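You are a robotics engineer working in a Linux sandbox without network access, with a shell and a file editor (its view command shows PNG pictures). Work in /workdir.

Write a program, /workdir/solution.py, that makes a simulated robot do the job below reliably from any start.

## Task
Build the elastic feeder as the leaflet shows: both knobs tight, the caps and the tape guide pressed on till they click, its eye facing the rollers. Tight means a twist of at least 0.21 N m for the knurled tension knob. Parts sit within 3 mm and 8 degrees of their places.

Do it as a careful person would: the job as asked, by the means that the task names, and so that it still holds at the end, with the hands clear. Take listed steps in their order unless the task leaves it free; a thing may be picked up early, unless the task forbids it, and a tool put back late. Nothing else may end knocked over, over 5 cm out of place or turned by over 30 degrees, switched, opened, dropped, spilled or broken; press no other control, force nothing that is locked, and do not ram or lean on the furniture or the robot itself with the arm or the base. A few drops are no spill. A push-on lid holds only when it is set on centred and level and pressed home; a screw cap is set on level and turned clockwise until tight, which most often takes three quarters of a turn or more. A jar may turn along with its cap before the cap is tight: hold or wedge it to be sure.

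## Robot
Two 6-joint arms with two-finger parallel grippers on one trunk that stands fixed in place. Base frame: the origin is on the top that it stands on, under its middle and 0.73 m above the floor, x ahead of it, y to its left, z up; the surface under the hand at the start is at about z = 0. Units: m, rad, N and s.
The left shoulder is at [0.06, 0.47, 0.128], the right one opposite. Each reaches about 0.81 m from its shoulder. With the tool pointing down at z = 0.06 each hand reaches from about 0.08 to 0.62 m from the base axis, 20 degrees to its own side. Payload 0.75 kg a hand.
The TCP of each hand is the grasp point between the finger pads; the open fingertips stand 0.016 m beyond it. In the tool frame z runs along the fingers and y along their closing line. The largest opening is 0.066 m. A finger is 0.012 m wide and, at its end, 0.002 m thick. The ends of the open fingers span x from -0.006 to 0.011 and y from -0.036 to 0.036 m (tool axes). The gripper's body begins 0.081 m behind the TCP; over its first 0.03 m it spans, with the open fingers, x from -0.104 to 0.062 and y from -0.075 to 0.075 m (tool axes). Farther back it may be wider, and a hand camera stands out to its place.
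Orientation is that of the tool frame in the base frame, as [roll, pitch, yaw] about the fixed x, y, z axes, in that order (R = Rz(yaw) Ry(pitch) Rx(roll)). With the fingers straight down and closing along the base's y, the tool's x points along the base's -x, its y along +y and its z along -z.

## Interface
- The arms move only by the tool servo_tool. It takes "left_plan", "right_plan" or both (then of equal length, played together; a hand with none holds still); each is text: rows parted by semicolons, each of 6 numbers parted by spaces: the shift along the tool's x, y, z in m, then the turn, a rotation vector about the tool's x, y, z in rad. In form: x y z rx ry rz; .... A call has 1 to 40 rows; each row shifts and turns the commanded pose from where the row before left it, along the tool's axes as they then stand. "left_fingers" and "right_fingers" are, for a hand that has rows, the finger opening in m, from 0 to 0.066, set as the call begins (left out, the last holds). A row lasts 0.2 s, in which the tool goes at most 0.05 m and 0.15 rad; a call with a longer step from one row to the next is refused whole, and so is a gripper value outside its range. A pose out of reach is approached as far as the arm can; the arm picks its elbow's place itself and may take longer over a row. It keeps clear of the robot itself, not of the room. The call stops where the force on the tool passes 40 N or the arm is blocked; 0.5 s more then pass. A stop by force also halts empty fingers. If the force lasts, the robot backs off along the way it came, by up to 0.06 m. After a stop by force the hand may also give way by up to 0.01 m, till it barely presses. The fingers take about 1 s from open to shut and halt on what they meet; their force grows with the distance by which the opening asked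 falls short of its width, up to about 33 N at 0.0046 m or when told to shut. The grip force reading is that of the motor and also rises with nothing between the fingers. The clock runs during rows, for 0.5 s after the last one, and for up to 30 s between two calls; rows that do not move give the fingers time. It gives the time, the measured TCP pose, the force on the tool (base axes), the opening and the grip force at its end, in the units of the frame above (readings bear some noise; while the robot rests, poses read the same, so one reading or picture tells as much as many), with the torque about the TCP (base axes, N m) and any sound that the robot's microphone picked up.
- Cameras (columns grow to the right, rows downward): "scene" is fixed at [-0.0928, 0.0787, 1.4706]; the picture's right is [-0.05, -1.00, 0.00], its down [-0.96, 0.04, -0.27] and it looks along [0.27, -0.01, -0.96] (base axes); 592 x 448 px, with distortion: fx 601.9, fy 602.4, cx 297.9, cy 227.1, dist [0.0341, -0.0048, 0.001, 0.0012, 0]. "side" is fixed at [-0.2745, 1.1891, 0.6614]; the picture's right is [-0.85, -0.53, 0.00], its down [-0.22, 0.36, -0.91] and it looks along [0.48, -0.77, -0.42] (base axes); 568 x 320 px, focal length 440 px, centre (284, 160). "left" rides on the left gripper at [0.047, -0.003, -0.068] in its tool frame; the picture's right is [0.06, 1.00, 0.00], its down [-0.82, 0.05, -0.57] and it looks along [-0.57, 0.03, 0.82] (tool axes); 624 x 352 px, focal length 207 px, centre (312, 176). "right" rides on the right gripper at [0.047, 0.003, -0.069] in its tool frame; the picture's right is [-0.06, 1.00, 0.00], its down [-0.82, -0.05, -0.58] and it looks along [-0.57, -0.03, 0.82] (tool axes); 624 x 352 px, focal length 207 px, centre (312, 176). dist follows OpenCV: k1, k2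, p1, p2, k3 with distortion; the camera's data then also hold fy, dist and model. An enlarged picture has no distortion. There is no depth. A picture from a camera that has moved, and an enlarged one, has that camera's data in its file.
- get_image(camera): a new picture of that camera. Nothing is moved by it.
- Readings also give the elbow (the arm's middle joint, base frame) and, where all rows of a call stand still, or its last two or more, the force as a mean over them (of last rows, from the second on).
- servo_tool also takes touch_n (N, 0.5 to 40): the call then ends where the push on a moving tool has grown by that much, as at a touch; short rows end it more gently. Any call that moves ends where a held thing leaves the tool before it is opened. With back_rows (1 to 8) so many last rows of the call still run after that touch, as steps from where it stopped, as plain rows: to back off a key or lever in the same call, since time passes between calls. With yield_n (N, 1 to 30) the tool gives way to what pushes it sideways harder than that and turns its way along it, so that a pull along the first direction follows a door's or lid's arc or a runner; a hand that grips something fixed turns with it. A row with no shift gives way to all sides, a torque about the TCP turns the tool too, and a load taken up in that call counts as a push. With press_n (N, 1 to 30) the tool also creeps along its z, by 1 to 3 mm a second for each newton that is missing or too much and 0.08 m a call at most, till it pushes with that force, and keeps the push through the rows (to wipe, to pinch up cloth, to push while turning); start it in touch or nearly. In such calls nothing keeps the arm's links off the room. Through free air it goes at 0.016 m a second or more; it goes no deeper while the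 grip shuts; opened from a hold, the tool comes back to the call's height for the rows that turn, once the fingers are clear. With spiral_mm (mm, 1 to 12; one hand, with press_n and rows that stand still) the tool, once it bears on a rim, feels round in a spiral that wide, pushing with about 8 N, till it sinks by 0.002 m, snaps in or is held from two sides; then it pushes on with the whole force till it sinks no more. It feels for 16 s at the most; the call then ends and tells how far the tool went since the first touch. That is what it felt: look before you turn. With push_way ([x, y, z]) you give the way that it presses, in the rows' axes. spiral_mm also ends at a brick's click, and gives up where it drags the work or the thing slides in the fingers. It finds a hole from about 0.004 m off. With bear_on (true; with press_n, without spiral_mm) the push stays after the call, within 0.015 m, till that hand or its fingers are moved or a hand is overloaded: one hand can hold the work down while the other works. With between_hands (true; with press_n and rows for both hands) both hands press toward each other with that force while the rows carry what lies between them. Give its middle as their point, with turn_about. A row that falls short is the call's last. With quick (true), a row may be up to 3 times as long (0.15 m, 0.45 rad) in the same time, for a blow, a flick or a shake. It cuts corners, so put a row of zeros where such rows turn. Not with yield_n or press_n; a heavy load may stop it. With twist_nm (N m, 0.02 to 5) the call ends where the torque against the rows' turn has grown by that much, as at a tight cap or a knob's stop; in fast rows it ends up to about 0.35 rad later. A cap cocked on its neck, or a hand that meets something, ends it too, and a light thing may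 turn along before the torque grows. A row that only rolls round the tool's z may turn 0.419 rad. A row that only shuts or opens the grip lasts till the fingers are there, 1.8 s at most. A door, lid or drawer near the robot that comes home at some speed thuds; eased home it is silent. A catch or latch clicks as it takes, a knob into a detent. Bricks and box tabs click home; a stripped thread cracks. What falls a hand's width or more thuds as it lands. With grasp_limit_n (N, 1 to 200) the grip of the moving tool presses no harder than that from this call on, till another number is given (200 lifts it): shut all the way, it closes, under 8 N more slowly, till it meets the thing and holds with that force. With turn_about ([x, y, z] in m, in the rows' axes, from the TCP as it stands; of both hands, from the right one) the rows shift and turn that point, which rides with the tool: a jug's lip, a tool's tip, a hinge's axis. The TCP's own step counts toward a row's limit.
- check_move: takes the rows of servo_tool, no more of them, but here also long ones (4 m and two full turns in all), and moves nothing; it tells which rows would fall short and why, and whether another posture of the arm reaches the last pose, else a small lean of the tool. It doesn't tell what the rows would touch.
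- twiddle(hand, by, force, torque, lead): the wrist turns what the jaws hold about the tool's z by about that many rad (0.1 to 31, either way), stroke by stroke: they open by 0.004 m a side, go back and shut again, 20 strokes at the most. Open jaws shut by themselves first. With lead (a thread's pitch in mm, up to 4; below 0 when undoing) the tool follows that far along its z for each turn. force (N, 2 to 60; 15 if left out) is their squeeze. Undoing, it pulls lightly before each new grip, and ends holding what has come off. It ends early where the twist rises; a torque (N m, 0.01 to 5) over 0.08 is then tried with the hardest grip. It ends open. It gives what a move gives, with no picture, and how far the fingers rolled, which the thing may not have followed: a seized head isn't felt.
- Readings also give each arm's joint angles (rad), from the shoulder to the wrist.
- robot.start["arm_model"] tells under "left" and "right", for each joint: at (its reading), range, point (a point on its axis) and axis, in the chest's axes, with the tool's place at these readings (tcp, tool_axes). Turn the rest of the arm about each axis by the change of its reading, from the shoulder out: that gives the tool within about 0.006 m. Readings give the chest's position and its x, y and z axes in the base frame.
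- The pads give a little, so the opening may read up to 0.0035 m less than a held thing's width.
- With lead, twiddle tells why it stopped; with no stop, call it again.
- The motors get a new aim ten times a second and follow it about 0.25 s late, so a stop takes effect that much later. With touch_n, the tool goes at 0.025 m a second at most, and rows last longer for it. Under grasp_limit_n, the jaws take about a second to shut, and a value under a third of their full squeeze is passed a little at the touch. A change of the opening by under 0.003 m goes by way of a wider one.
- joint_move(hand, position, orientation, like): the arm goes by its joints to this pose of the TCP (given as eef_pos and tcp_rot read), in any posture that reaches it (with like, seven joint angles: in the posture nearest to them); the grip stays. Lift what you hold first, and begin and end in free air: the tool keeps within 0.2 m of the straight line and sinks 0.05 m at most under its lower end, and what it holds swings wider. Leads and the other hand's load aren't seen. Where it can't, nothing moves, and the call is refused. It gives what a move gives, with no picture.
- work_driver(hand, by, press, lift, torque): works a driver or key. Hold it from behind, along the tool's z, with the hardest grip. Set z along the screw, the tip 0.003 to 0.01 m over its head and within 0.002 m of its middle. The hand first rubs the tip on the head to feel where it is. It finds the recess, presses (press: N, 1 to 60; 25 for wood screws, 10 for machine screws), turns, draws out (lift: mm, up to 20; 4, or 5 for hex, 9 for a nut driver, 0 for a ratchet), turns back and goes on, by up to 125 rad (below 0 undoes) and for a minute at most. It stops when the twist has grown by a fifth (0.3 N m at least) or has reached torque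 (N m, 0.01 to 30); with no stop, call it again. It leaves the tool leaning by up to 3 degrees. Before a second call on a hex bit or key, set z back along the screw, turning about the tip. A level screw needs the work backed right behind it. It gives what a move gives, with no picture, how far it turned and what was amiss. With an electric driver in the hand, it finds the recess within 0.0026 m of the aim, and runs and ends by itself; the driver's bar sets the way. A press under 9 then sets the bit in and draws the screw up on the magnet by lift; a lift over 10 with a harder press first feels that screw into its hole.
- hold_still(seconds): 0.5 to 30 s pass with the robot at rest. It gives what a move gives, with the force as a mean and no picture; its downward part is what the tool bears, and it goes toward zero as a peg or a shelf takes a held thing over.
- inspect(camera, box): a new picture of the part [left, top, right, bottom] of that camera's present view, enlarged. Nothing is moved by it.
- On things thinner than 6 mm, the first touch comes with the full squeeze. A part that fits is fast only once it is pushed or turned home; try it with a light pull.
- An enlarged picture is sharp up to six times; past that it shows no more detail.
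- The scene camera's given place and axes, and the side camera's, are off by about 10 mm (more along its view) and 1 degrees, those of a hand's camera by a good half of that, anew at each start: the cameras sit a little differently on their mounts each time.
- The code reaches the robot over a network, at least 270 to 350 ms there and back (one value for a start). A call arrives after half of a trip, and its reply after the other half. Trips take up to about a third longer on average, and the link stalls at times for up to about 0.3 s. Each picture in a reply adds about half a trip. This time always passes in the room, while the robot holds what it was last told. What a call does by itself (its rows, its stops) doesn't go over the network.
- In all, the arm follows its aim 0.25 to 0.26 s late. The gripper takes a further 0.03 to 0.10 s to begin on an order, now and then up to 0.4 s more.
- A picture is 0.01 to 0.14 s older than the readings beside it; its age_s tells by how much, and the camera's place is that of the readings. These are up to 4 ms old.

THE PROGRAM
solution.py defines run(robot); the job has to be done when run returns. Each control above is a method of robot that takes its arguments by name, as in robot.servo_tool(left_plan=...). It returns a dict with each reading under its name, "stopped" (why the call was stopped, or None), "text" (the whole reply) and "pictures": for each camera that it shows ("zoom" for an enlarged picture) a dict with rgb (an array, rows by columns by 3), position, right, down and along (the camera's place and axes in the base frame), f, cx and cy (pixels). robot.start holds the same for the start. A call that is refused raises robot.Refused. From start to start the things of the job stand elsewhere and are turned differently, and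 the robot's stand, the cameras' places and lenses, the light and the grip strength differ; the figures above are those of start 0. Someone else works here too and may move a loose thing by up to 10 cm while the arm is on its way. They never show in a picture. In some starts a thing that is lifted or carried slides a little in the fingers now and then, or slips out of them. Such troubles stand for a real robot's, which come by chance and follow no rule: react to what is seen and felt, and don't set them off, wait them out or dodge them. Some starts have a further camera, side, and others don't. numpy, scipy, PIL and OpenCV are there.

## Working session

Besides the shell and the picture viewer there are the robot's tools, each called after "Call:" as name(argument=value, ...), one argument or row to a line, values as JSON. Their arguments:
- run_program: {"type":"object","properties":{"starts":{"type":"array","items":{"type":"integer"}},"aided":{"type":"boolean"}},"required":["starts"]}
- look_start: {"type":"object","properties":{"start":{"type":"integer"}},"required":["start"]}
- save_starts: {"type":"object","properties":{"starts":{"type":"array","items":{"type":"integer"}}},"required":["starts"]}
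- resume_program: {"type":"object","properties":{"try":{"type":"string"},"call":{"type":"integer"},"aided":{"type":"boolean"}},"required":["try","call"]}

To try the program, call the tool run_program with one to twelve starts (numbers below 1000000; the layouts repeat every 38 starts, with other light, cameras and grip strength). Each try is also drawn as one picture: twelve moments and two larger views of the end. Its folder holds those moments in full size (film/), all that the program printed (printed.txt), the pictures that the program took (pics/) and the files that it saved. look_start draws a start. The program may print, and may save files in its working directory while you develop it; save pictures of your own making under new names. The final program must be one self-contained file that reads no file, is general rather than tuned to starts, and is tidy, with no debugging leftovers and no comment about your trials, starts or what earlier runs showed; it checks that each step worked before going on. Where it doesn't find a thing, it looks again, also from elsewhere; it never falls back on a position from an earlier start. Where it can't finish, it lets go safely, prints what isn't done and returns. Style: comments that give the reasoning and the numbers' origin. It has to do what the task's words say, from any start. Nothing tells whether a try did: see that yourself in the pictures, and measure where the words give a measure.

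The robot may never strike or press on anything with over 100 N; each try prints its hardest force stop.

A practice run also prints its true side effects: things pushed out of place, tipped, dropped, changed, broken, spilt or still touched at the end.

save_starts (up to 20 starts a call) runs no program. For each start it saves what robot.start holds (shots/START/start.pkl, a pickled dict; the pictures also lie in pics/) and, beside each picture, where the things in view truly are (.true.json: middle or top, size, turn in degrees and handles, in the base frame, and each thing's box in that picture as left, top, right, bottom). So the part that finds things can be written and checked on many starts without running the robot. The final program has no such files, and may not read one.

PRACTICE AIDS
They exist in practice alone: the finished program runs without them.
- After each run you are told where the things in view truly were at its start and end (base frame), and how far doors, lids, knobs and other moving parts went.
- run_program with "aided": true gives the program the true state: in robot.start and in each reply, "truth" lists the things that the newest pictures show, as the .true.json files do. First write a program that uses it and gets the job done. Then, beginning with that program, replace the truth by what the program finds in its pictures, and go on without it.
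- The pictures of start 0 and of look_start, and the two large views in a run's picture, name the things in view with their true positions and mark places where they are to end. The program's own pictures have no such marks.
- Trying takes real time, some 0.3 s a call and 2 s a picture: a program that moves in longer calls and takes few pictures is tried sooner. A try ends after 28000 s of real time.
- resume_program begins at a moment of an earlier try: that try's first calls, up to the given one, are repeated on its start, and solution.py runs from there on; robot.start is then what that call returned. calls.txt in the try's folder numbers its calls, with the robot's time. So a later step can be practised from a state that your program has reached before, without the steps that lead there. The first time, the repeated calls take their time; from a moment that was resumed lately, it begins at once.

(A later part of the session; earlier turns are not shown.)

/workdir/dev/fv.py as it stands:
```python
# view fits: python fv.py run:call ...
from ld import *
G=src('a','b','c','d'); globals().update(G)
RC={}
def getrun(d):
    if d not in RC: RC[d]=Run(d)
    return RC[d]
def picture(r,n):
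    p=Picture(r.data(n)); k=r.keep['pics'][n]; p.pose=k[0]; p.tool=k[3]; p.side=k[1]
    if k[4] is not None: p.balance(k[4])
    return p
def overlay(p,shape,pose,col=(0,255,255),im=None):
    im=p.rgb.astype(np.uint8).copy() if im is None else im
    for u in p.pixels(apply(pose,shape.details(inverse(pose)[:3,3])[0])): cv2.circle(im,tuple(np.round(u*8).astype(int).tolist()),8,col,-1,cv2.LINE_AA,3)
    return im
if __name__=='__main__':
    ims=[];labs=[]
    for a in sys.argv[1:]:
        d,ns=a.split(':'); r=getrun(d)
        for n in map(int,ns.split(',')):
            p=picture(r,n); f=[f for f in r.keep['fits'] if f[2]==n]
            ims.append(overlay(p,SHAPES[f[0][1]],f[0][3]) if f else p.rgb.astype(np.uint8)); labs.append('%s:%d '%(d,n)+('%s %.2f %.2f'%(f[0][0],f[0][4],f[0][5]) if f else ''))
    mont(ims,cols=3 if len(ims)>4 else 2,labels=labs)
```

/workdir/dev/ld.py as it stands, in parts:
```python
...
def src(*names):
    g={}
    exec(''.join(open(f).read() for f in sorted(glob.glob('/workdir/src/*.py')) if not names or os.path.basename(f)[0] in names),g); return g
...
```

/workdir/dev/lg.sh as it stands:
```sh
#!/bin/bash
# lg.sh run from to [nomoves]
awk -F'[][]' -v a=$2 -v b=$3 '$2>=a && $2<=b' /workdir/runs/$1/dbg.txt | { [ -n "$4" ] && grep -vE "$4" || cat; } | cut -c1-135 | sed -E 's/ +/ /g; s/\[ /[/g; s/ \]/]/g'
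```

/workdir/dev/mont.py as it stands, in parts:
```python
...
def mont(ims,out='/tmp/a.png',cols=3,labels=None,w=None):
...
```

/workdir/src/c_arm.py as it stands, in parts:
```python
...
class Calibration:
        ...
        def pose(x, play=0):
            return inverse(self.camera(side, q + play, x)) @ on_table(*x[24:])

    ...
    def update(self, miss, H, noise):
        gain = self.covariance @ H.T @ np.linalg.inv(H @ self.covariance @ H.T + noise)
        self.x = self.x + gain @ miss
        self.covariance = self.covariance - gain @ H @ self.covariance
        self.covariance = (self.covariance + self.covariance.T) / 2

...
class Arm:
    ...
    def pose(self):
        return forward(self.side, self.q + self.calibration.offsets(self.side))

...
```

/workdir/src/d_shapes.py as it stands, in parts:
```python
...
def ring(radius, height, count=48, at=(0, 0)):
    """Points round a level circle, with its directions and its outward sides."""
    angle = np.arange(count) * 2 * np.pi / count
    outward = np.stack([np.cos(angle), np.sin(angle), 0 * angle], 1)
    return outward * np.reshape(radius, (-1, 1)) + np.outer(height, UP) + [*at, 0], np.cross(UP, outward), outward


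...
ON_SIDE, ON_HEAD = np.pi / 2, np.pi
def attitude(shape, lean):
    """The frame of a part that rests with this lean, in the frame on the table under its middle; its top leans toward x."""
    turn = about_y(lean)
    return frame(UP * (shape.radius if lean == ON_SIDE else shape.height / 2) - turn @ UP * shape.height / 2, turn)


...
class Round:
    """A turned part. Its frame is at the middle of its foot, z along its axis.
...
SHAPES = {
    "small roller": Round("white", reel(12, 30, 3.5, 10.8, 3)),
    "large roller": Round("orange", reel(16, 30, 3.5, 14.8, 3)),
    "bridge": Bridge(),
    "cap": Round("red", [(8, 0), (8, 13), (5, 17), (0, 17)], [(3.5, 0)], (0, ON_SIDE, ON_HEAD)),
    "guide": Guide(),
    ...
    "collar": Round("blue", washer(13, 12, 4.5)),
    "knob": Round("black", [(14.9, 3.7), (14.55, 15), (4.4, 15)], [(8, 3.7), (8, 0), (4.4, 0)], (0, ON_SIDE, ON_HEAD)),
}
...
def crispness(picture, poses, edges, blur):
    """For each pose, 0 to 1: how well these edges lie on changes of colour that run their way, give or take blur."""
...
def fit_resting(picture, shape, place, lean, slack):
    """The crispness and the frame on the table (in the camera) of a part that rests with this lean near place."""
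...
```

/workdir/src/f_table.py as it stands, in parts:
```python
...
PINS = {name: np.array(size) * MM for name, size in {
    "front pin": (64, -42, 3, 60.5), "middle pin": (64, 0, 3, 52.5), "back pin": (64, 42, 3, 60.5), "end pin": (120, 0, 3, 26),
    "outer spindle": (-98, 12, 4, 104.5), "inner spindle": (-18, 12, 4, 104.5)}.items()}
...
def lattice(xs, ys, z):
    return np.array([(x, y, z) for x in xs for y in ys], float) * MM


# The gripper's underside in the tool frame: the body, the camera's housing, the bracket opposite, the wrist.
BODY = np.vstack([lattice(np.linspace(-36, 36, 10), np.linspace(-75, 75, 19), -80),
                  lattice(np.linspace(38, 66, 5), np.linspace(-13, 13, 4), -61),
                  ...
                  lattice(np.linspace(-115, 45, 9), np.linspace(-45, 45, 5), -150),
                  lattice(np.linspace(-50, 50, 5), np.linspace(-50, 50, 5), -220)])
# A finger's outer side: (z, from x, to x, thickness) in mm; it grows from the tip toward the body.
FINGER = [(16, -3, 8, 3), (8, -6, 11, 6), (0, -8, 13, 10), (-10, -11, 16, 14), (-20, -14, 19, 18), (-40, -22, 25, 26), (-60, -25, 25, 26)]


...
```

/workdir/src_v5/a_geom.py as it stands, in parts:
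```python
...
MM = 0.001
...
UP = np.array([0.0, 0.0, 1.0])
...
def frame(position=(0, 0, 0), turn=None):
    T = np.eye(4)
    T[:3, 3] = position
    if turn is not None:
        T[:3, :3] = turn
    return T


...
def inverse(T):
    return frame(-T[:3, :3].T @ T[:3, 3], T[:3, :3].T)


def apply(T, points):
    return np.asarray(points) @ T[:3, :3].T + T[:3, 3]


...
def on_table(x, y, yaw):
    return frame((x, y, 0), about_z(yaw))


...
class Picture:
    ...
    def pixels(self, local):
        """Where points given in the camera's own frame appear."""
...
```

```bash
cd /workdir; grep -vE '\]   \. | base | load |measure .* yaw|base_in|new ' runs/025_start2/dbg.txt | sed -E 's/ +/ /g' | cut -c1-170
```

```text
[50] leaflet [0.53 0.01]
[59] missing []
[59] TOPPLE knob 0 cost 0.2 right
[88] TOPPLED knob 1.57 ('knurled tension knob', 'tilt', 90, 'z', 0.015, 'off', array([ 2., -2.]))
[88] TOPPLE knob 1.5707963267948966 cost 10.1 right
[93] leans knob [0.33, 0.59, 0.33] [0.46 0.36 0.2 0.23 0.28 0.18 0.23 0.21 0.43 0.59 0.41 0.25 0.21 0.28 0.21 0.23 0.2 0.4 ]
[120] TOPPLED knob 1.57 ('knurled tension knob', 'tilt', 90, 'z', 0.015, 'off', array([-0., -2.]))
[120] TOPPLE knob 1.5707963267948966 cost 10.2 right
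[125] leans knob [0.33, 0.6, 0.31] [0.44 0.39 0.21 0.19 0.2 0.18 0.29 0.25 0.46 0.6 0.48 0.25 0.19 0.21 0.3 0.24 0.21 0.41]
[150] TOPPLED knob 1.57 ('knurled tension knob', 'tilt', 90, 'z', 0.015, 'off', array([-2., -1.]))
[150] TOPPLE knob 1.5707963267948966 cost 0.5 right
[155] leans knob [0.45, 0.52, 0.4] [0.47 0.46 0.36 0.33 0.32 0.4 0.33 0.32 0.45 0.52 0.44 0.32 0.38 0.34 0.35 0.31 0.38 0.45]
[186] TOPPLED knob 3.14 ('knurled tension knob', 'tilt', 180, 'z', 0.008, 'off', array([-1., -1.]))
[189] FOUND knob 0.85 [-2. -3.] 0
[189] PLAN 0.5 Carry right tilt 0.00
[194] leans knob [0.56, 0.42, 0.49] [0.31 0.3 0.33 0.32 0.33 0.31 0.34 0.24 0.42 0.32 0.3 0.3 0.3 0.34 0.33 0.37 0.23 0.32]
[195] UPRIGHT knob ('knurled tension knob', 'tilt', 180, 'z', 0.008, 'off', array([0., 0.]))
[195] TOPPLE cap 0 cost 0.3 right
[220] TOPPLED cap 1.57 ('pin cap', 'tilt', 0, 'z', 0.009, 'off', array([164., -35.]))
[223] FOUND cap 0.86 [ 2. -1.] 0
[223] PLAN 2.3 Carry right tilt 0.00
[228] leans cap [0.32, 0.55, 0.29] [0.55 0.34 0.25 0.28 0.35 0.36 0.24 0.2 0.36 0.37 0.28 0.26 0.27 0.34 0.36 0.22 0.23 0.46]
[228] SETBACK the cap isn't the way up that was thought
[229] FOUND cap 0.86 [ 1. -1.] 1.5707963267948966
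[229] PLAN 10.2 Righting right tilt 0.70
[256] TURNED cap 0 ('pin cap', 'tilt', 0, 'z', 0.009, 'off', array([200., 14.]))
[256] FOUND cap 0.86 [-36. -49.] 0
[256] PLAN 2.3 Carry right tilt 0.00
[261] leans cap [0.79, 0.48, 0.69] [0.43 0.44 0.38 0.32 0.38 0.33 0.3 0.26 0.32 0.38 0.37 0.3 0.3 0.32 0.48 0.36 0.34 0.39]
[262] UPRIGHT cap ('pin cap', 'tilt', 0, 'z', 0.009, 'off', array([201., 13.]))
[262] TOPPLE guide 0 cost 10.1 right
[265] gone small roller [ 0.388 -0.307]
[266] TEST FAILED guide things lie otherwise than planned
[267] TOPPLE small roller 0 cost 0.2 right
[292] TOPPLED small roller 1.57 ('small roller', 'tilt', 90, 'z', 0.012, 'off', array([-1., -1.]))
[351] FOUND small roller 0.56 [ 1. -0.] 0
[351] PLAN 0.9 Carry right tilt 0.00
[356] leans small roller [0.27, 0.63] [0.34 0.16 0.28 0.37 0.37 0.31 0.19 0.38 0.62 0.3 0.16 0.3 0.37 0.37 0.31 0.19 0.36 0.63]
[356] SETBACK the small roller isn't the way up that was thought
[357] FOUND small roller 0.56 [ 0. -0.] 1.5707963267948966
[357] PLAN 20.2 Righting right tilt 0.00
[382] TURNED small roller 1.57 ('small roller', 'tilt', 90, 'z', 0.012, 'off', array([-2., -1.]))
[382] FOUND small roller 0.56 [-102. 170.] 1.5707963267948966
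[382] PLAN 10.2 Righting right tilt 0.70
[387] leans small roller [0.36, 0.76] [0.74 0.37 0.27 0.24 0.3 0.27 0.23 0.25 0.4 0.76 0.44 0.26 0.24 0.28 0.22 0.24 0.26 0.38]
[408] TURNED small roller 0 ('small roller', 'tilt', 180, 'z', 0.015, 'off', array([ 3., -0.]))
[408] FOUND small roller 0.56 [ 9. 40.] 0
[408] PLAN 0.9 Carry right tilt 0.00
[413] leans small roller [0.78, 0.29] [0.22 0.22 0.26 0.26 0.24 0.29 0.27 0.27 0.26 0.25 0.24 0.27 0.26 0.24 0.29 0.26 0.25 0.24]
[414] UPRIGHT small roller ('small roller', 'tilt', 180, 'z', 0.015, 'off', array([-2., -1.]))
[414] TOPPLE large roller 0 cost 0.1 left
[441] TOPPLED large roller 1.57 ('large roller', 'tilt', 90, 'z', 0.016, 'off', array([-9., 10.]))
[514] FOUND large roller 0.7 [-11. 13.] 0
[514] PLAN 0.6 Carry left tilt 0.00
[519] leans large roller [0.28, 0.6] [0.17 0.32 0.6 0.34 0.17 0.2 0.28 0.26 0.15 0.16 0.33 0.59 0.36 0.16 0.22 0.29 0.26 0.13]
[519] SETBACK the large roller isn't the way up that was thought
[520] FOUND large roller 0.7 [-8. 13.] 1.5707963267948966
[520] PLAN 10.3 Righting left tilt 0.70
[545] TURNED large roller 0 ('large roller', 'tilt', 0, 'z', 0.015, 'off', array([-1., -6.]))
[545] FOUND large roller 0.7 [211. -24.] 0
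[545] PLAN 0.6 Carry left tilt 0.00
[550] leans large roller [0.75, 0.27] [0.27 0.23 0.23 0.23 0.22 0.22 0.25 0.23 0.22 0.27 0.22 0.23 0.22 0.21 0.22 0.23 0.23 0.21]
[551] UPRIGHT large roller ('large roller', 'tilt', 0, 'z', 0.015, 'off', array([ 1., -4.]))
[551] TOPPLE collar 0 cost 0.3 left
[578] TOPPLED collar 1.57 ('spool collar', 'tilt', 90, 'z', 0.013, 'off', array([ 1., -4.]))
[643] FOUND collar 0.69 [ 5. -4.] 0
[643] PLAN 2.1 Carry left tilt 0.36
[648] leans collar [0.28, 0.67] [0.33 0.26 0.26 0.22 0.17 0.15 0.18 0.4 0.67 0.38 0.28 0.28 0.23 0.15 0.15 0.18 0.4 0.67]
[648] SETBACK the collar isn't the way up that was thought
[649] FOUND collar 0.69 [-2. -2.] 1.5707963267948966
[649] PLAN 10.2 Righting left tilt 0.70
[675] TURNED collar 0 ('spool collar', 'tilt', 0, 'z', 0.006, 'off', array([ 3., -6.]))
[675] FOUND collar 0.69 [149. 132.] 0
[675] PLAN 2.1 Carry left tilt 0.36
[680] leans collar [0.81, 0.4] [0.29 0.37 0.37 0.34 0.3 0.25 0.21 0.21 0.22 0.31 0.4 0.39 0.35 0.3 0.26 0.21 0.21 0.23]
[681] UPRIGHT collar ('spool collar', 'tilt', 0, 'z', 0.006, 'off', array([ 5., -4.]))
[681] TOPPLE cap 0 cost 0.3 right
[710] TOPPLED cap 1.57 ('pin cap', 'tilt', 0, 'z', 0.009, 'off', array([204., 16.]))
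[710] TOPPLE cap 1.5707963267948966 cost 0.3 right
[715] leans cap [0.4, 0.61, 0.38] [0.44 0.37 0.25 0.31 0.48 0.44 0.29 0.18 0.42 0.61 0.46 0.25 0.33 0.46 0.45 0.27 0.18 0.33]
[737] TOPPLED cap 3.14 ('pin cap', 'tilt', 0, 'z', 0.009, 'off', array([202., -65.]))
[740] FOUND cap 0.86 [3. 2.] 0
[740] PLAN 2.3 Carry right tilt 0.00
[745] leans cap [0.65, 0.37, 0.77] [0.24 0.25 0.26 0.29 0.29 0.27 0.29 0.29 0.3 0.24 0.26 0.32 0.35 0.37 0.35 0.3 0.33 0.3 ]
[745] SETBACK the cap isn't the way up that was thought
[746] FOUND cap 0.86 [ 2. -1.] 3.141592653589793
[746] PLAN 10.3 Righting left tilt 0.70
[777] TURNED cap 1.57 ('pin cap', 'tilt', 0, 'z', 0.009, 'off', array([ -51., -405.]))
[777] FOUND cap 0.86 [253. 340.] 1.5707963267948966
[777] PLAN 10.3 Righting left tilt 0.70
[782] leans cap [0.38, 0.59, 0.42] [0.45 0.34 0.28 0.22 0.39 0.38 0.18 0.23 0.41 0.59 0.34 0.25 0.25 0.42 0.42 0.28 0.25 0.34]
[792] SETBACK the left arm was held up: it didn't arrive
[794] FOUND cap 0.86 [257. 337.] 1.5707963267948966
[794] PLAN 10.7 Righting left tilt 0.70
[823] TURNED cap 0 ('pin cap', 'tilt', 0, 'z', 0.009, 'off', array([ -11., -585.]))
[823] FOUND cap 0.86 [213. 520.] 0
[823] PLAN 2.0 Carry left tilt 0.00
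[828] leans cap [0.77, 0.45, 0.66] [0.41 0.38 0.33 0.41 0.45 0.3 0.32 0.28 0.31 0.3 0.3 0.34 0.33 0.35 0.34 0.38 0.39 0.39]
[829] UPRIGHT cap ('pin cap', 'tilt', 0, 'z', 0.009, 'off', array([ -10., -585.]))
[829] TOPPLE knob 0 cost 0.3 right
[860] TOPPLED knob 1.57 ('knurled tension knob', 'tilt', 90, 'z', 0.015, 'off', array([-4., -2.]))
[967] FOUND knob 0.59 [ 165. -508.] 0
[967] PLAN 0.5 Carry right tilt 0.00
[972] leans knob [0.25, 0.67, 0.17] [0.67 0.5 0.3 0.15 0.24 0.26 0.21 0.11 0.17 0.54 0.53 0.66 0.16 0.32 0.33 0.19 0.14 0.37]
[972] SETBACK the knob isn't the way up that was thought
[973] FOUND knob 0.59 [ 152. -517.] 1.5707963267948966
[973] PLAN 10.2 Righting right tilt 0.70
[978] leans knob [0.27, 0.81, 0.26] [0.25 0.27 0.29 0.67 0.69 0.74 0.27 0.26 0.23 0.25 0.25 0.26 0.67 0.81 0.7 0.31 0.25 0.25]
[978] SETBACK things lie otherwise than planned
[979] FOUND knob 0.59 [ 134. -509.] 1.5707963267948966
[979] PLAN 10.2 Righting right tilt 0.70
[995] SETBACK the fingers missed the knob
[996] FOUND knob 0.59 [ 132. -507.] 1.5707963267948966
[996] PLAN 12.2 Righting right tilt 0.70
[1012] SETBACK the fingers missed the knob
[1013] FOUND knob 0.59 [ 119. -506.] 1.5707963267948966
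[1013] PLAN 14.2 Righting right tilt 0.70
[1023] SETBACK the fingers missed the knob
[1024] FOUND knob 0.59 [ 120. -505.] 1.5707963267948966
[1024] PLAN 16.2 Righting right tilt 0.70
[1037] SETBACK the fingers missed the knob
[1038] FOUND knob 0.59 [ 124. -508.] 1.5707963267948966
[1038] PLAN 18.1 Righting right tilt 0.00
[1043] leans knob [0.22, 0.67, 0.16] [0.26 0.21 0.15 0.1 0.27 0.61 0.25 0.27 0.24 0.21 0.21 0.14 0.1 0.13 0.67 0.59 0.22 0.18]
[1043] SETBACK things lie otherwise than planned
[1044] FOUND knob 0.59 [ 134. -521.] 1.5707963267948966
[1044] PLAN 10.2 Righting right tilt 0.70
[1049] leans knob [0.2, 0.56, 0.2] [0.5 0.23 0.2 0.28 0.56 0.31 0.09 0.12 0.31 0.51 0.3 0.13 0.42 0.56 0.35 0.1 0.15 0.31]
[1049] SETBACK things lie otherwise than planned
[1050] FOUND knob 0.59 [ 139. -502.] 1.5707963267948966
[1050] PLAN 12.0 Righting right tilt 0.70
[1055] leans knob [0.12, 0.24, 0.13] [0.13 0.12 0.11 0.12 0.24 0.21 0.1 0.09 0.13 0.13 0.13 0.11 0.15 0.2 0.22 0.09 0.08 0.12]
[1055] measure knob FAILED 0.24
[1055] SETBACK the knob isn't where it was seen
[1164] FOUND knob 0.59 [ 165. -509.] 0
[1164] PLAN 0.6 Carry right tilt 0.00
[1169] leans knob [0.23, 0.72, 0.15] [0.72 0.2 0.22 0.15 0.25 0.23 0.16 0.17 0.43 0.56 0.54 0.23 0.21 0.22 0.24 0.19 0.15 0.4 ]
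[1169] SETBACK the knob isn't the way up that was thought
[1170] FOUND knob 0.59 [ 164. -509.] 1.5707963267948966
[1170] PLAN 11.6 Righting right tilt 0.70
[1186] SETBACK the fingers missed the knob
[1187] FOUND knob 0.59 [ 168. -518.] 1.5707963267948966
[1187] PLAN 13.1 Righting right tilt 0.70
[1193] leans knob [0.27, 0.8, 0.24] [0.31 0.31 0.25 0.48 0.7 0.8 0.3 0.27 0.26 0.26 0.25 0.27 0.45 0.77 0.74 0.3 0.24 0.25]
[1193] SETBACK things lie otherwise than planned
[1194] FOUND knob 0.59 [ 156. -520.] 1.5707963267948966
[1194] PLAN 18.3 Righting right tilt 0.00
[1199] leans knob [0.23, 0.51, 0.17] [0.33 0.24 0.18 0.24 0.39 0.45 0.15 0.18 0.37 0.3 0.23 0.16 0.26 0.51 0.43 0.14 0.19 0.26]
[1199] SETBACK things lie otherwise than planned
[1200] FOUND knob 0.59 [ 174. -530.] 1.5707963267948966
[1200] PLAN 13.3 Righting right tilt 0.70
[1217] SETBACK the fingers missed the knob
[1218] FOUND knob 0.59 [ 180. -519.] 1.5707963267948966
[1218] PLAN 15.4 Righting right tilt 0.70
[1224] leans knob [0.28, 0.81, 0.25] [0.3 0.27 0.26 0.49 0.69 0.81 0.32 0.28 0.23 0.29 0.24 0.25 0.45 0.72 0.73 0.33 0.25 0.24]
[1224] SETBACK things lie otherwise than planned
[1225] FOUND knob 0.59 [ 166. -518.] 1.5707963267948966
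[1225] PLAN 20.3 Righting right tilt 0.00
[1230] leans knob [0.23, 0.71, 0.16] [0.42 0.3 0.16 0.38 0.58 0.66 0.26 0.18 0.33 0.38 0.22 0.18 0.35 0.71 0.43 0.27 0.15 0.4 ]
[1230] SETBACK things lie otherwise than planned
[1231] FOUND knob 0.59 [ 170. -511.] 1.5707963267948966
[1231] PLAN 18.2 Righting right tilt 0.00
[1236] leans knob [0.2, 0.79, 0.16] [0.2 0.14 0.13 0.26 0.66 0.6 0.33 0.15 0.17 0.2 0.13 0.15 0.35 0.39 0.79 0.38 0.18 0.19]
[1236] SETBACK things lie otherwise than planned
[1237] FOUND knob 0.59 [ 156. -504.] 1.5707963267948966
[1237] PLAN 12.2 Righting right tilt 0.70
[1253] SETBACK the fingers missed the knob
[1254] FOUND knob 0.59 [ 141. -511.] 1.5707963267948966
[1254] PLAN 14.0 Righting right tilt 0.70
[1258] gone pad [0.426 0.041]
[1260] leans knob [0.14, 0.24, 0.16] [0.13 0.12 0.1 0.12 0.24 0.22 0.1 0.14 0.18 0.18 0.17 0.16 0.15 0.21 0.22 0.09 0.11 0.12]
[1260] measure knob FAILED 0.24
[1260] SETBACK the knob isn't where it was seen
[1369] FOUND knob 0.59 [ 165. -508.] 0
[1369] PLAN 0.6 Carry right tilt 0.00
[1374] leans knob [0.24, 0.68, 0.19] [0.17 0.24 0.68 0.27 0.41 0.41 0.26 0.17 0.1 0.31 0.25 0.55 0.2 0.56 0.53 0.24 0.12 0.18]
[1374] SETBACK the knob isn't the way up that was thought
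[1374] TEST FAILED knob the knob isn't the way up that was thought
[1382] real 2113 cpu 414
```

```bash
cd /workdir/dev && python fv.py 025_start2:194,155,972,978,1169,1193,745,261,228
```

```text
(no output)
```

View /tmp/a.png

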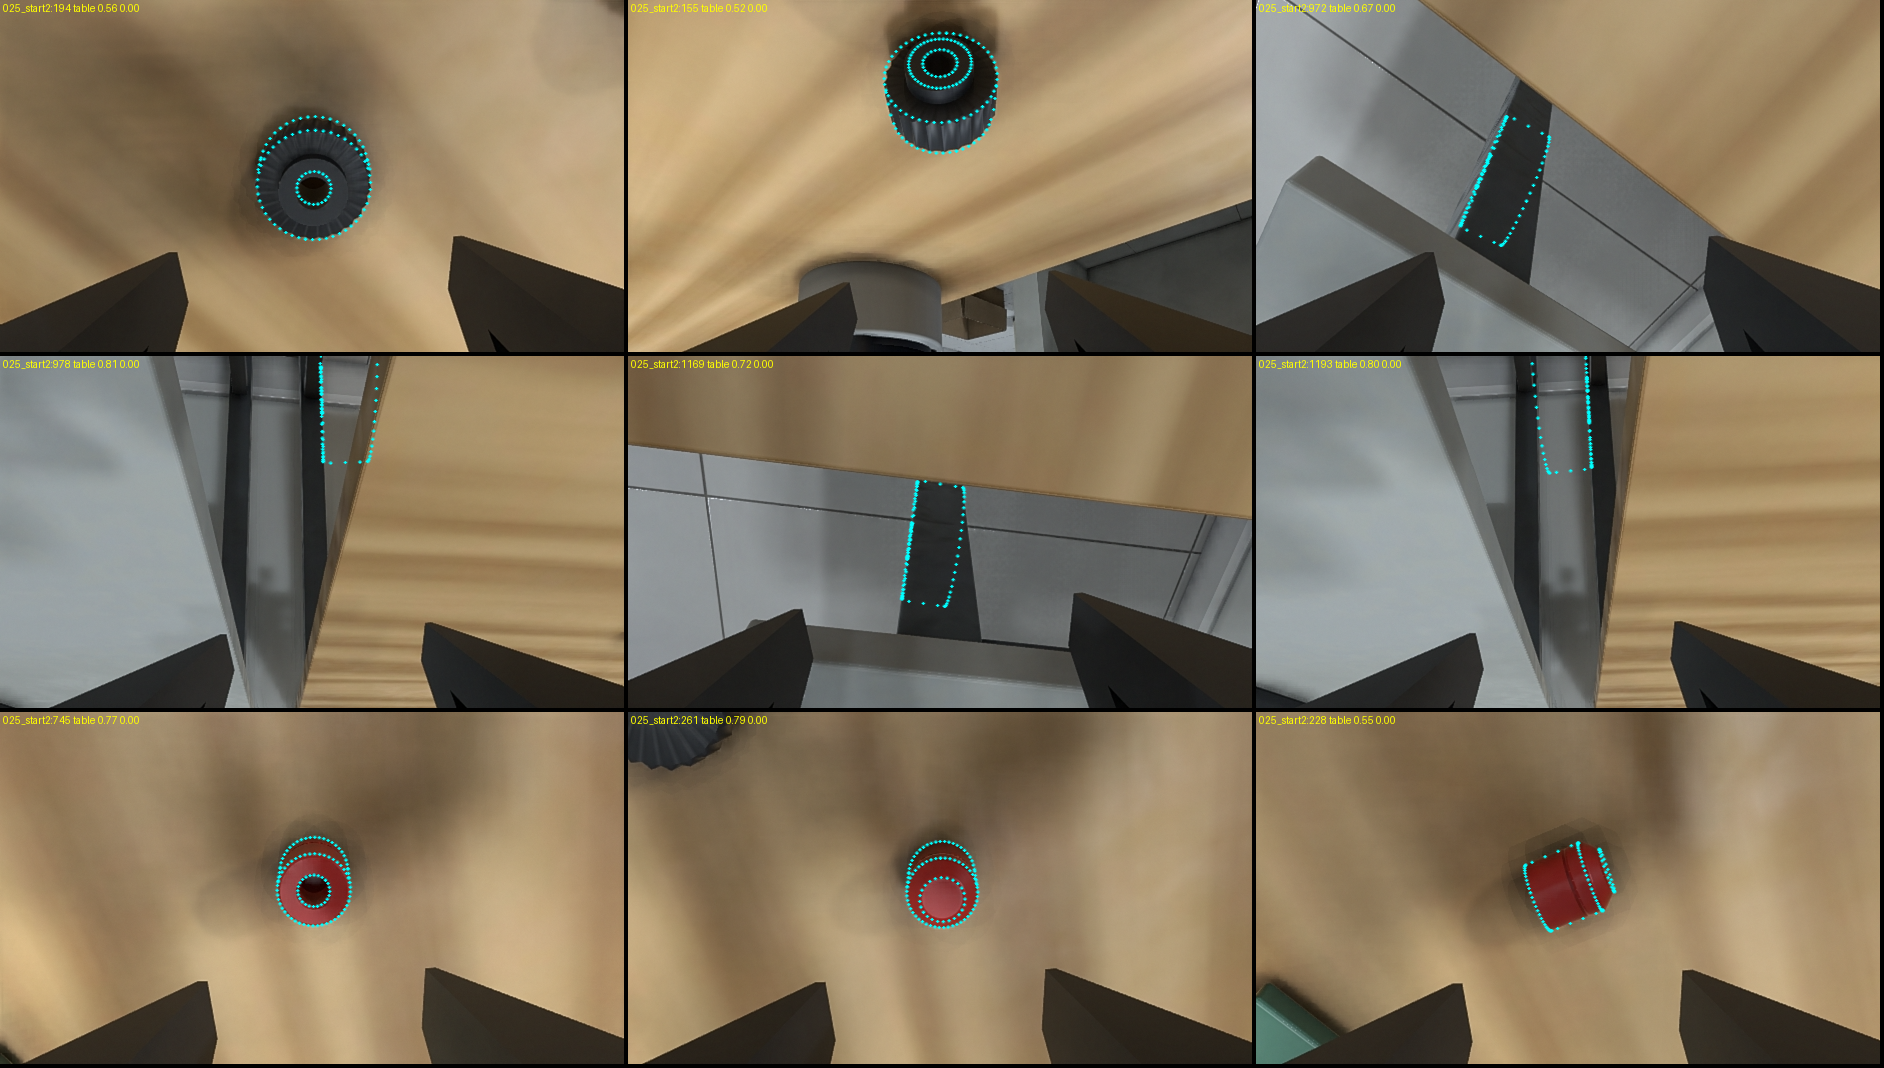

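```bash
cd /workdir/dev && cat > d40.py <<'EOF'
from fv import *
r=getrun('025_start2'); ims=[]
for n in (194,155,93,125,64,65):
    if n not in r.files: continue
    f=[f for f in r.keep['fits'] if f[2]==n]
    if not f: continue
    p=picture(r,n); c=p.pixels(apply(f[0][3],UP*0.0075)).astype(int); im=(255*(p.rgb/255)**0.6).astype(np.uint8)
    im=np.pad(im,((100,100),(100,100),(0,0)))[c[1]+15:c[1]+185,c[0]+15:c[0]+185]; ims.append(cv2.resize(im,None,fx=3,fy=3,interpolation=cv2.INTER_CUBIC))
mont(ims,cols=3)
# fit hub
from scipy.optimize import minimize
for n,lean in ((155,ON_SIDE),(93,ON_SIDE),(125,ON_SIDE),(194,ON_HEAD)):
    p=picture(r,n); f=[f for f in r.keep['fits'] if f[2]==n][0]
    place=p.pose@f[3]@inverse(attitude(SHAPES['knob'],lean if n!=194 else 0)); place[2,3]=0
    out=[]
    for hub in (8,8.5,9,9.5):
        for low in (3,3.7,4.4,5.2):
            s=Round("black", [(14.9, low), (14.55, 15), (4.4, 15)], [(hub, low), (hub, 0), (4.4, 0)])
            out.append(fit_resting(p,s,place,lean,0.003)[0])
    print(n); print(np.round(out,2).reshape(4,4))
EOF
python d40.py; ./lg.sh 025_start2 783 794
```

```text
155
[[0.48 0.52 0.52 0.52]
 [0.61 0.62 0.66 0.63]
 [0.62 0.66 0.67 0.63]
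 [0.56 0.62 0.58 0.58]]
93
[[0.54 0.59 0.6  0.57]
 [0.57 0.64 0.65 0.61]
 [0.59 0.65 0.66 0.63]
 [0.56 0.62 0.64 0.6 ]]
125
[[0.56 0.6  0.61 0.6 ]
 [0.6  0.64 0.66 0.65]
 [0.61 0.65 0.67 0.65]
 [0.57 0.61 0.63 0.61]]
194
[[0.49 0.48 0.49 0.47]
 [0.57 0.59 0.6  0.61]
 [0.65 0.66 0.66 0.65]
 [0.61 0.61 0.6  0.59]]
[783] . l 0 [348. 194. 49.] err [1.2 -0.2 0.1] F [-1. 2. -0.] w 31.9 t [0. 1. -2. 3.] 
[784] . l 0 [351. 193. 41.] err [0.3 -6. 4.3] F [-2. -3. 14.] w 31.9 t [0. 1. -2. 3.] 
[785] measure cap [0.1 0.2] yaw -120 z -0.3 0.57
[786] . l 0 [350. 195. 44.] err [3.2 0.8 -4.2] F [2. -3. -1.] w 31.9 t [-3. 4. -5. -2.] 
[787] . l 0 [352. 202. 33.] err [1.3 3.4 -3.8] F [-0. -1. 1.] w 31.9 t [-3. 4. -5. -2.] 
[788] measure cap [0.2 0.2] yaw -120 z -0.2 0.55
[789] . l 0 [349. 200. 42.] err [1.8 5.3 -6.8] F [2. 4. -6.] w 31.9 t [-0. 1. -2. 4.] 
[790] . l 0 [352. 196. 40.] err [0.8 -3.4 3.7] F [-0. 0. 17.] w 31.9 t [-0. 1. -2. 4.] 
[791] measure cap [-0. -0.1] yaw -119 z -0.1 0.56
[792] . l 0 [355. 193. 37.] err [4.4 -6.4 20.4] F [-6. 12. 30.] w 31.9 t [-0. 1. -5. 4.] 
[792] SETBACK the left arm was held up: it didn't arrive
[793] . l 11 [351. 200. 166.] err [-0.1 0.9 -4.4] F [0. 0. -2.] w 31.9 t [-0. 1. -5. 4.] 
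[794] . l 0 [351. 199. 168.] err [0.1 0.4 -1.9] F [-1. 0. -2.] w 31.9 t [-0. 1. -5. 4.] 
[794] FOUND cap 0.86 [257. 337.] 1.5707963267948966
[794] PLAN 10.7 Righting left tilt 0.70
```

View /tmp/a.png

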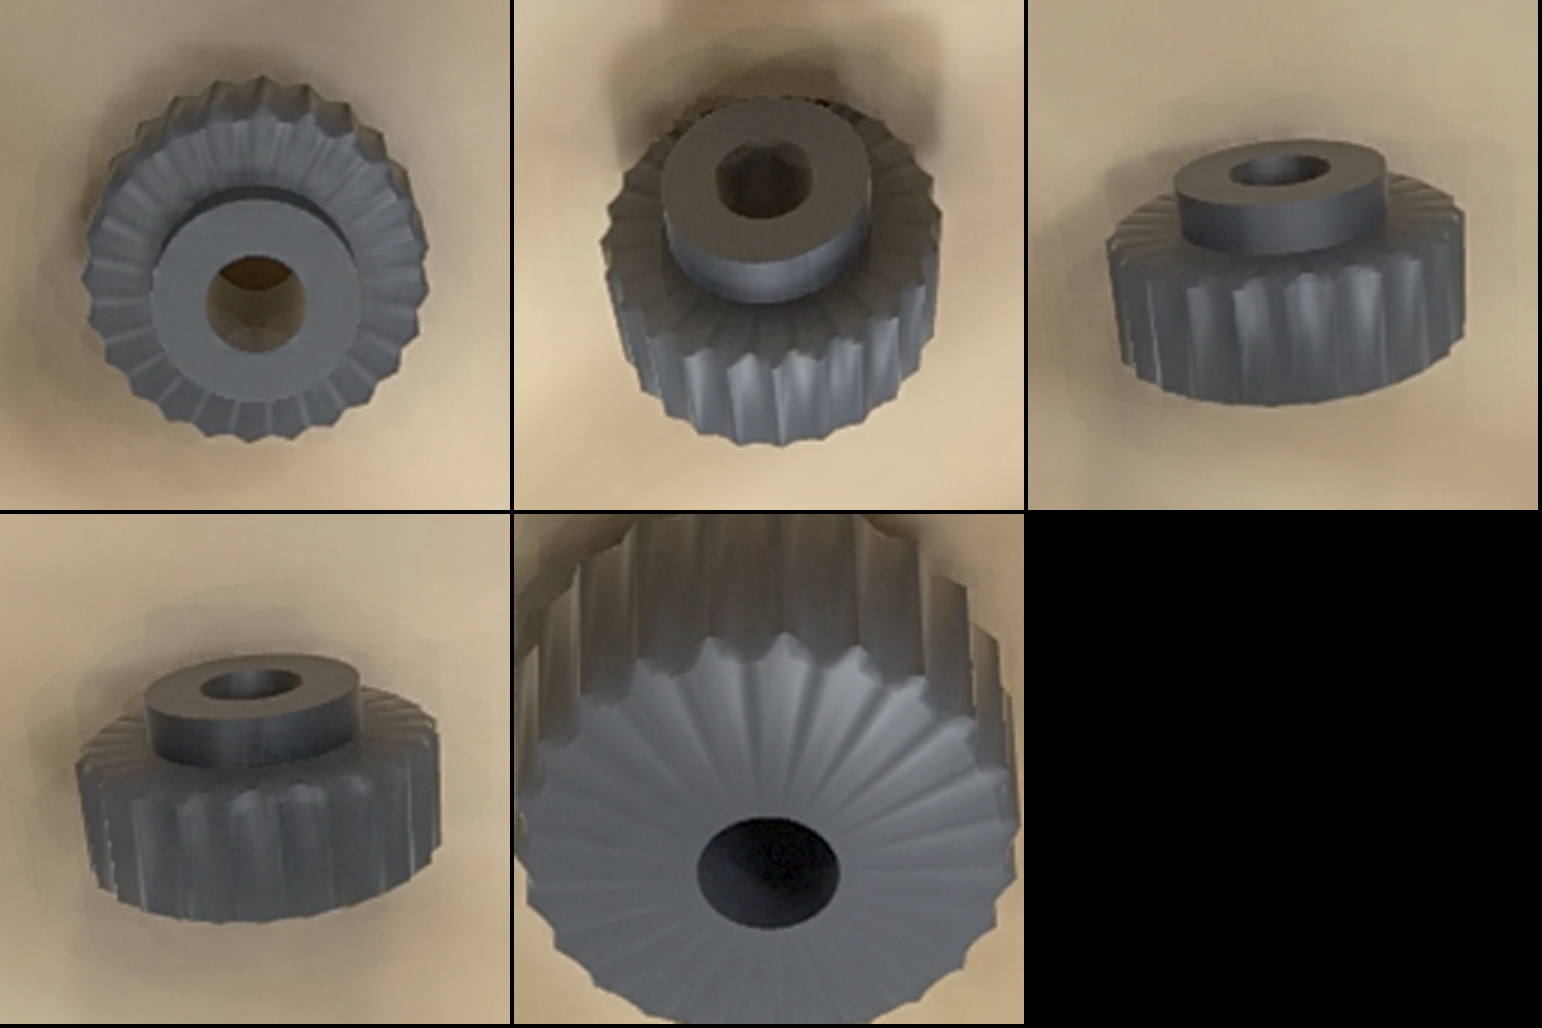

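```bash
cd /workdir/dev && python - <<'EOF'
from fv import *
r=getrun('025_start2')
st=r.keep['steps']
print([ (n,f[1]) for f in r.keep['fits'] for n in [f[2]] if 775<n<795])
print([n for n in r.files if 775<n<795])
EOF
./lg.sh 025_start2 776 783; grep -n "new " ../runs/025_start2/dbg.txt | head -40 | cut -c1-90
```

```text
[(782, 'cap'), (785, 'cap'), (788, 'cap'), (791, 'cap')]
[777, 780, 781, 782, 785, 788, 791]
[776] . l 8 [358. 220. 169.] err [2.9 1.5 -1.2] F [1. 0. -1.] w 31.9 t [1. 0. -1. -3.] 
[777] TURNED cap 1.57 ('pin cap', 'tilt', 0, 'z', 0.009, 'off', array([-51., -405.]))
[777] FOUND cap 0.86 [253. 340.] 1.5707963267948966
[777] PLAN 10.3 Righting left tilt 0.70
[778] . l 35 [343. 197. 91.] err [0.4 -0.4 -2.5] F [0. -0. -1.] w 31.9 t [1. 0. -1. -3.] 
[779] . l 0 [347. 200. 82.] err [0.3 -2. 0.7] F [-0. -1. 1.] w 31.9 t [1. 0. -1. -3.] 
[782] leans cap [0.38, 0.59, 0.42] [0.45 0.34 0.28 0.22 0.39 0.38 0.18 0.23 0.41 0.59 0.34 0.25 0.25 0.42 0.42 0.28 0.25 0.34]
[782] measure cap [3.5 -3.2] yaw -119 z -0.1 0.59
[783] . l 0 [348. 194. 49.] err [1.2 -0.2 0.1] F [-1. 2. -0.] w 31.9 t [0. 1. -2. 3.] 
50:[52] new cap [ 0.333 -0.231] 0.89 []
51:[52] new cap [ 0.301 -0.193] 0.88 []
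52:[52] new knob [ 0.145 -0.258] 0.83 []
53:[53] new bridge [ 0.319 -0.412] 0.91 []
54:[53] new small roller [ 0.497 -0.378] 0.88 []
55:[53] new small roller [ 0.389 -0.307] 0.87 []
56:[53] new guide [ 0.399 -0.365] 0.56 []
57:[54] new collar [0.263 0.253] 0.86 []
58:[54] new collar [0.403 0.37 ] 0.86 []
59:[54] new plate [0.351 0.463] 0.81 []
60:[54] new spool [0.193 0.19 ] 0.79 []
61:[55] new plate [0.408 0.267] 0.88 []
62:[55] new pad [0.39  0.158] 0.83 []
63:[55] new pad [0.424 0.039] 0.81 []
64:[56] new knob [ 0.575 -0.277] 0.86 []
65:[58] new spool [0.58  0.333] 0.81 []
66:[59] new large roller [ 0.416 -0.09 ] 0.83 []
193:[189] new knob [ 0.239 -0.28 ] 0.85 []
227:[223] new cap [ 0.139 -0.161] 0.86 []
273:[265] new small roller [ 0.453 -0.37 ] 0.82 []
316:[323] new cap [0.433 0.038] 0.77 ['pad']
319:[326] new pad [0.426 0.04 ] 0.88 ['cap']
338:[351] new small roller [ 0.384 -0.5  ] 0.56 []
479:[514] new large roller [0.089 0.199] 0.7 []
586:[643] new collar [0.286 0.326] 0.69 []
684:[740] new cap [ 0.102 -0.128] 0.86 []
875:[967] new knob [ 0.264 -0.71 ] 0.59 []
1050:[1164] new knob [ 0.264 -0.71 ] 0.59 []
1178:[1273] new pad [0.424 0.038] 0.82 []
1237:[1369] new knob [ 0.264 -0.71 ] 0.59 []
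```

```bash
cd /workdir/dev && cat > d41.py <<'EOF'
from fv import *
G=src(); globals().update(G)
r=getrun('025_start2')
for n in (785,791,788):
    T=r.keep['pics'][n][3]; print(n,T.round(3))
    base=on_table(*r.keep['cal'][0][24:])
    for name,p in [('roller',[0.31,0.156,0.03]),('pad',[0.388,0.155,0.008])]+[(k,apply(base,[v[0],v[1],v[3]])) for k,v in PINS.items()]:
        print('  ',name,(apply(inverse(T),p)*1e3).round())
mont([r.files[780],r.files[785]]+sorted(glob.glob(r.d+'/film/*'))[6:7],cols=2)
EOF
python d41.py; ls ../runs/025_start2/film
```

```text
785 [[ 0.386  0.864  0.322  0.35 ]
 [ 0.674 -0.503  0.541  0.194]
 [ 0.63   0.008 -0.777  0.04 ]
 [ 0.     0.     0.     1.   ]]
   roller [-48. -16. -26.]
   pad [-32.  52.  16.]
   front pin [-112.  -10. -117.]
   middle pin [-142.  -38. -131.]
   back pin [-161.  -66. -157.]
   end pin [-129.  -80.  -87.]
   outer spindle [-200.   75. -244.]
   inner spindle [-159.   15. -211.]
791 [[ 0.39   0.861  0.326  0.351]
 [ 0.672 -0.508  0.538  0.196]
 [ 0.629  0.009 -0.777  0.039]
 [ 0.     0.     0.     1.   ]]
   roller [-49. -15. -27.]
   pad [-33.  53.  15.]
   front pin [-113.   -8. -119.]
   middle pin [-143.  -36. -133.]
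   back pin [-162.  -64. -159.]
   end pin [-130.  -78.  -89.]
   outer spindle [-201.   78. -246.]
   inner spindle [-160.   18. -213.]
788 [[ 0.377  0.87   0.317  0.351]
 [ 0.671 -0.493  0.555  0.203]
 [ 0.638  0.003 -0.77   0.032]
 [ 0.     0.     0.     1.   ]]
   roller [-49. -13. -38.]
   pad [-34.  56.   3.]
   front pin [-112.   -8. -130.]
   middle pin [-141.  -37. -144.]
   back pin [-160.  -65. -170.]
   end pin [-129.  -78.  -99.]
   outer spindle [-199.   74. -259.]
   inner spindle [-157.   16. -225.]
00_0s.png
01_80s.png
02_180s.png
03_360s.png
04_683s.png
05_934s.png
06_1382s.png
07_1850s.png
08_2277s.png
09_2570s.png
10_2902s.png
11_3022s.png
```

```bash
cd /workdir && python - <<'EOF'
exec(open('/dev/stdin').read()) if False else None
def sub(path, old, new):
    s=open(path).read(); assert s.count(old)==1, (path, old, s.count(old)); open(path,'w').write(s.replace(old,new))
sub('src/d_shapes.py','[(8, 3.7), (8, 0), (4.4, 0)]','[(9, 3.7), (9, 0), (4.4, 0)]')
sub('src/f_table.py','''# The gripper's underside in the tool frame: the body, the camera's housing, the bracket opposite, the wrist.
''','''# The gripper's underside in the tool frame: the body, the camera's housing, the bracket opposite, the wrist,
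# and the flanks that come low when the hand leans.
''')
sub('src/f_table.py','''                  lattice(np.linspace(-50, 50, 5), np.linspace(-50, 50, 5), -220)])''','''                  lattice(np.linspace(-50, 50, 5), np.linspace(-50, 50, 5), -220)]
                 + [lattice([-115], np.linspace(-26, 26, 5), z) for z in (-100, -115, -130)]
                 + [lattice([66], np.linspace(-20, 20, 4), z) for z in (-75, -90, -110, -130)]
                 + [lattice([-36, 36], np.linspace(-75, 75, 10), z) for z in (-100, -120)])''')
EOF
cd dev; cat > d42.py <<'EOF'
from fv import *
s=SHAPES['knob']
def both(p,place):
    a=fit_resting(p,s,place,0,0.004); b=fit_resting(p,s,place,ON_HEAD,0.004)
    T=b[1]@attitude(s,ON_HEAD); hub=crispness(p,T[None],ring(9*MM,0),0.15*MM)[0]
    return '%.2f %.2f  diff %+.2f hub %.2f'%(a[0],b[0],b[0]-a[0],hub)
for d in sorted(glob.glob('/workdir/runs/02[045]_start*'))+sorted(glob.glob('/workdir/runs/017_start*')):
    try: r=getrun(d)
    except Exception as e: continue
    last=-99
    for f in r.keep['fits']:
        if f[0]=='table' and f[1]=='knob' and f[4]>0.3:
            if f[2]-last>12 and not (d.endswith('025_start2') and f[2] not in (64,194)):
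                p=picture(r,f[2]); place=p.pose@f[3]; place=on_table(*apply(place,UP*0.0075)[:2],0)
                print(os.path.basename(d),f[2],both(p,place))
            last=f[2]
r=getrun('023_*')
for kind,pos,n in r.keep['R']:
    if kind=='knob':
        p=picture(r,n); place=frame(pos); T=p.pose@fit_resting(p,s,place,0,0.02)[1]
        print('023',n,pos,both(p,on_table(*T[:2,3],0)))
EOF
python d42.py
```

```text
020_start15 711 0.55 0.29  diff -0.26 hub 0.01
020_start15 734 0.59 0.33  diff -0.26 hub 0.00
020_start15 1107 0.58 0.30  diff -0.28 hub 0.01
020_start15 1130 0.64 0.35  diff -0.29 hub 0.01
020_start18 683 0.57 0.36  diff -0.21 hub 0.01
020_start18 708 0.56 0.28  diff -0.28 hub 0.01
020_start18 749 0.51 0.33  diff -0.18 hub 0.01
020_start18 771 0.53 0.28  diff -0.25 hub 0.00
020_start5 812 0.58 0.30  diff -0.28 hub 0.00
020_start5 1006 0.60 0.30  diff -0.29 hub 0.01
020_start6 705 0.55 0.34  diff -0.22 hub 0.02
020_start6 727 0.54 0.32  diff -0.22 hub 0.01
020_start7 622 0.57 0.29  diff -0.28 hub 0.00
020_start7 765 0.61 0.34  diff -0.26 hub 0.00
020_start8 618 0.54 0.33  diff -0.21 hub 0.01
020_start8 640 0.59 0.27  diff -0.32 hub 0.00
020_start8 844 0.58 0.29  diff -0.29 hub 0.01
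024_start11 601 0.57 0.34  diff -0.23 hub 0.00
024_start11 745 0.59 0.34  diff -0.25 hub 0.00
024_start15 703 0.54 0.29  diff -0.25 hub 0.02
024_start15 728 0.58 0.31  diff -0.27 hub 0.01
024_start15 852 0.54 0.29  diff -0.25 hub 0.01
024_start15 877 0.57 0.36  diff -0.21 hub 0.00
024_start18 629 0.57 0.34  diff -0.23 hub 0.01
024_start18 657 0.54 0.28  diff -0.25 hub 0.01
024_start18 796 0.57 0.31  diff -0.26 hub 0.01
024_start6 595 0.57 0.33  diff -0.24 hub 0.01
024_start6 620 0.50 0.31  diff -0.20 hub 0.01
024_start6 762 0.54 0.28  diff -0.26 hub 0.01
024_start9 702 0.62 0.31  diff -0.31 hub 0.00
024_start9 842 0.55 0.32  diff -0.23 hub 0.01
024_start9 867 0.53 0.28  diff -0.25 hub 0.01
025_start2 64 0.59 0.28  diff -0.31 hub 0.01
025_start2 194 0.56 0.66  diff +0.10 hub 0.68
017_start0 549 0.57 0.32  diff -0.25 hub 0.01
017_start0 569 0.50 0.36  diff -0.14 hub 0.02
017_start0 611 0.56 0.31  diff -0.26 hub 0.01
017_start0 629 0.54 0.32  diff -0.22 hub 0.01
017_start0 748 0.56 0.33  diff -0.23 hub 0.00
017_start1 657 0.58 0.34  diff -0.24 hub 0.01
017_start1 677 0.60 0.33  diff -0.27 hub 0.00
017_start1 802 0.56 0.31  diff -0.25 hub 0.01
017_start1 820 0.60 0.33  diff -0.27 hub 0.00
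017_start17 859 0.58 0.31  diff -0.27 hub 0.00
017_start17 882 0.68 0.31  diff -0.37 hub 0.00
017_start17 960 0.58 0.29  diff -0.29 hub 0.03
017_start17 1128 0.62 0.33  diff -0.29 hub 0.01
017_start17 1211 0.57 0.31  diff -0.26 hub 0.01
017_start2 1116 0.57 0.32  diff -0.25 hub 0.01
017_start2 1267 0.58 0.26  diff -0.33 hub 0.01
017_start3 720 0.47 0.29  diff -0.18 hub 0.01
017_start3 877 0.62 0.34  diff -0.28 hub 0.00
017_start3 945 0.51 0.27  diff -0.24 hub 0.01
017_start4 666 0.58 0.31  diff -0.27 hub 0.02
017_start4 688 0.56 0.31  diff -0.25 hub 0.02
017_start4 797 0.65 0.31  diff -0.34 hub 0.00
023 153 [ 0.441 -0.131  0.   ] 0.12 0.08  diff -0.04 hub 0.05
023 157 [ 0.441 -0.131  0.   ] 0.14 0.09  diff -0.05 hub 0.01
023 161 [ 0.441 -0.131  0.   ] 0.09 0.08  diff -0.01 hub 0.05
023 165 [ 0.147 -0.149  0.   ] 0.33 0.27  diff -0.07 hub 0.21
023 169 [ 0.147 -0.149  0.   ] 0.34 0.29  diff -0.05 hub 0.25
023 173 [ 0.147 -0.149  0.   ] 0.66 0.30  diff -0.36 hub 0.00
```

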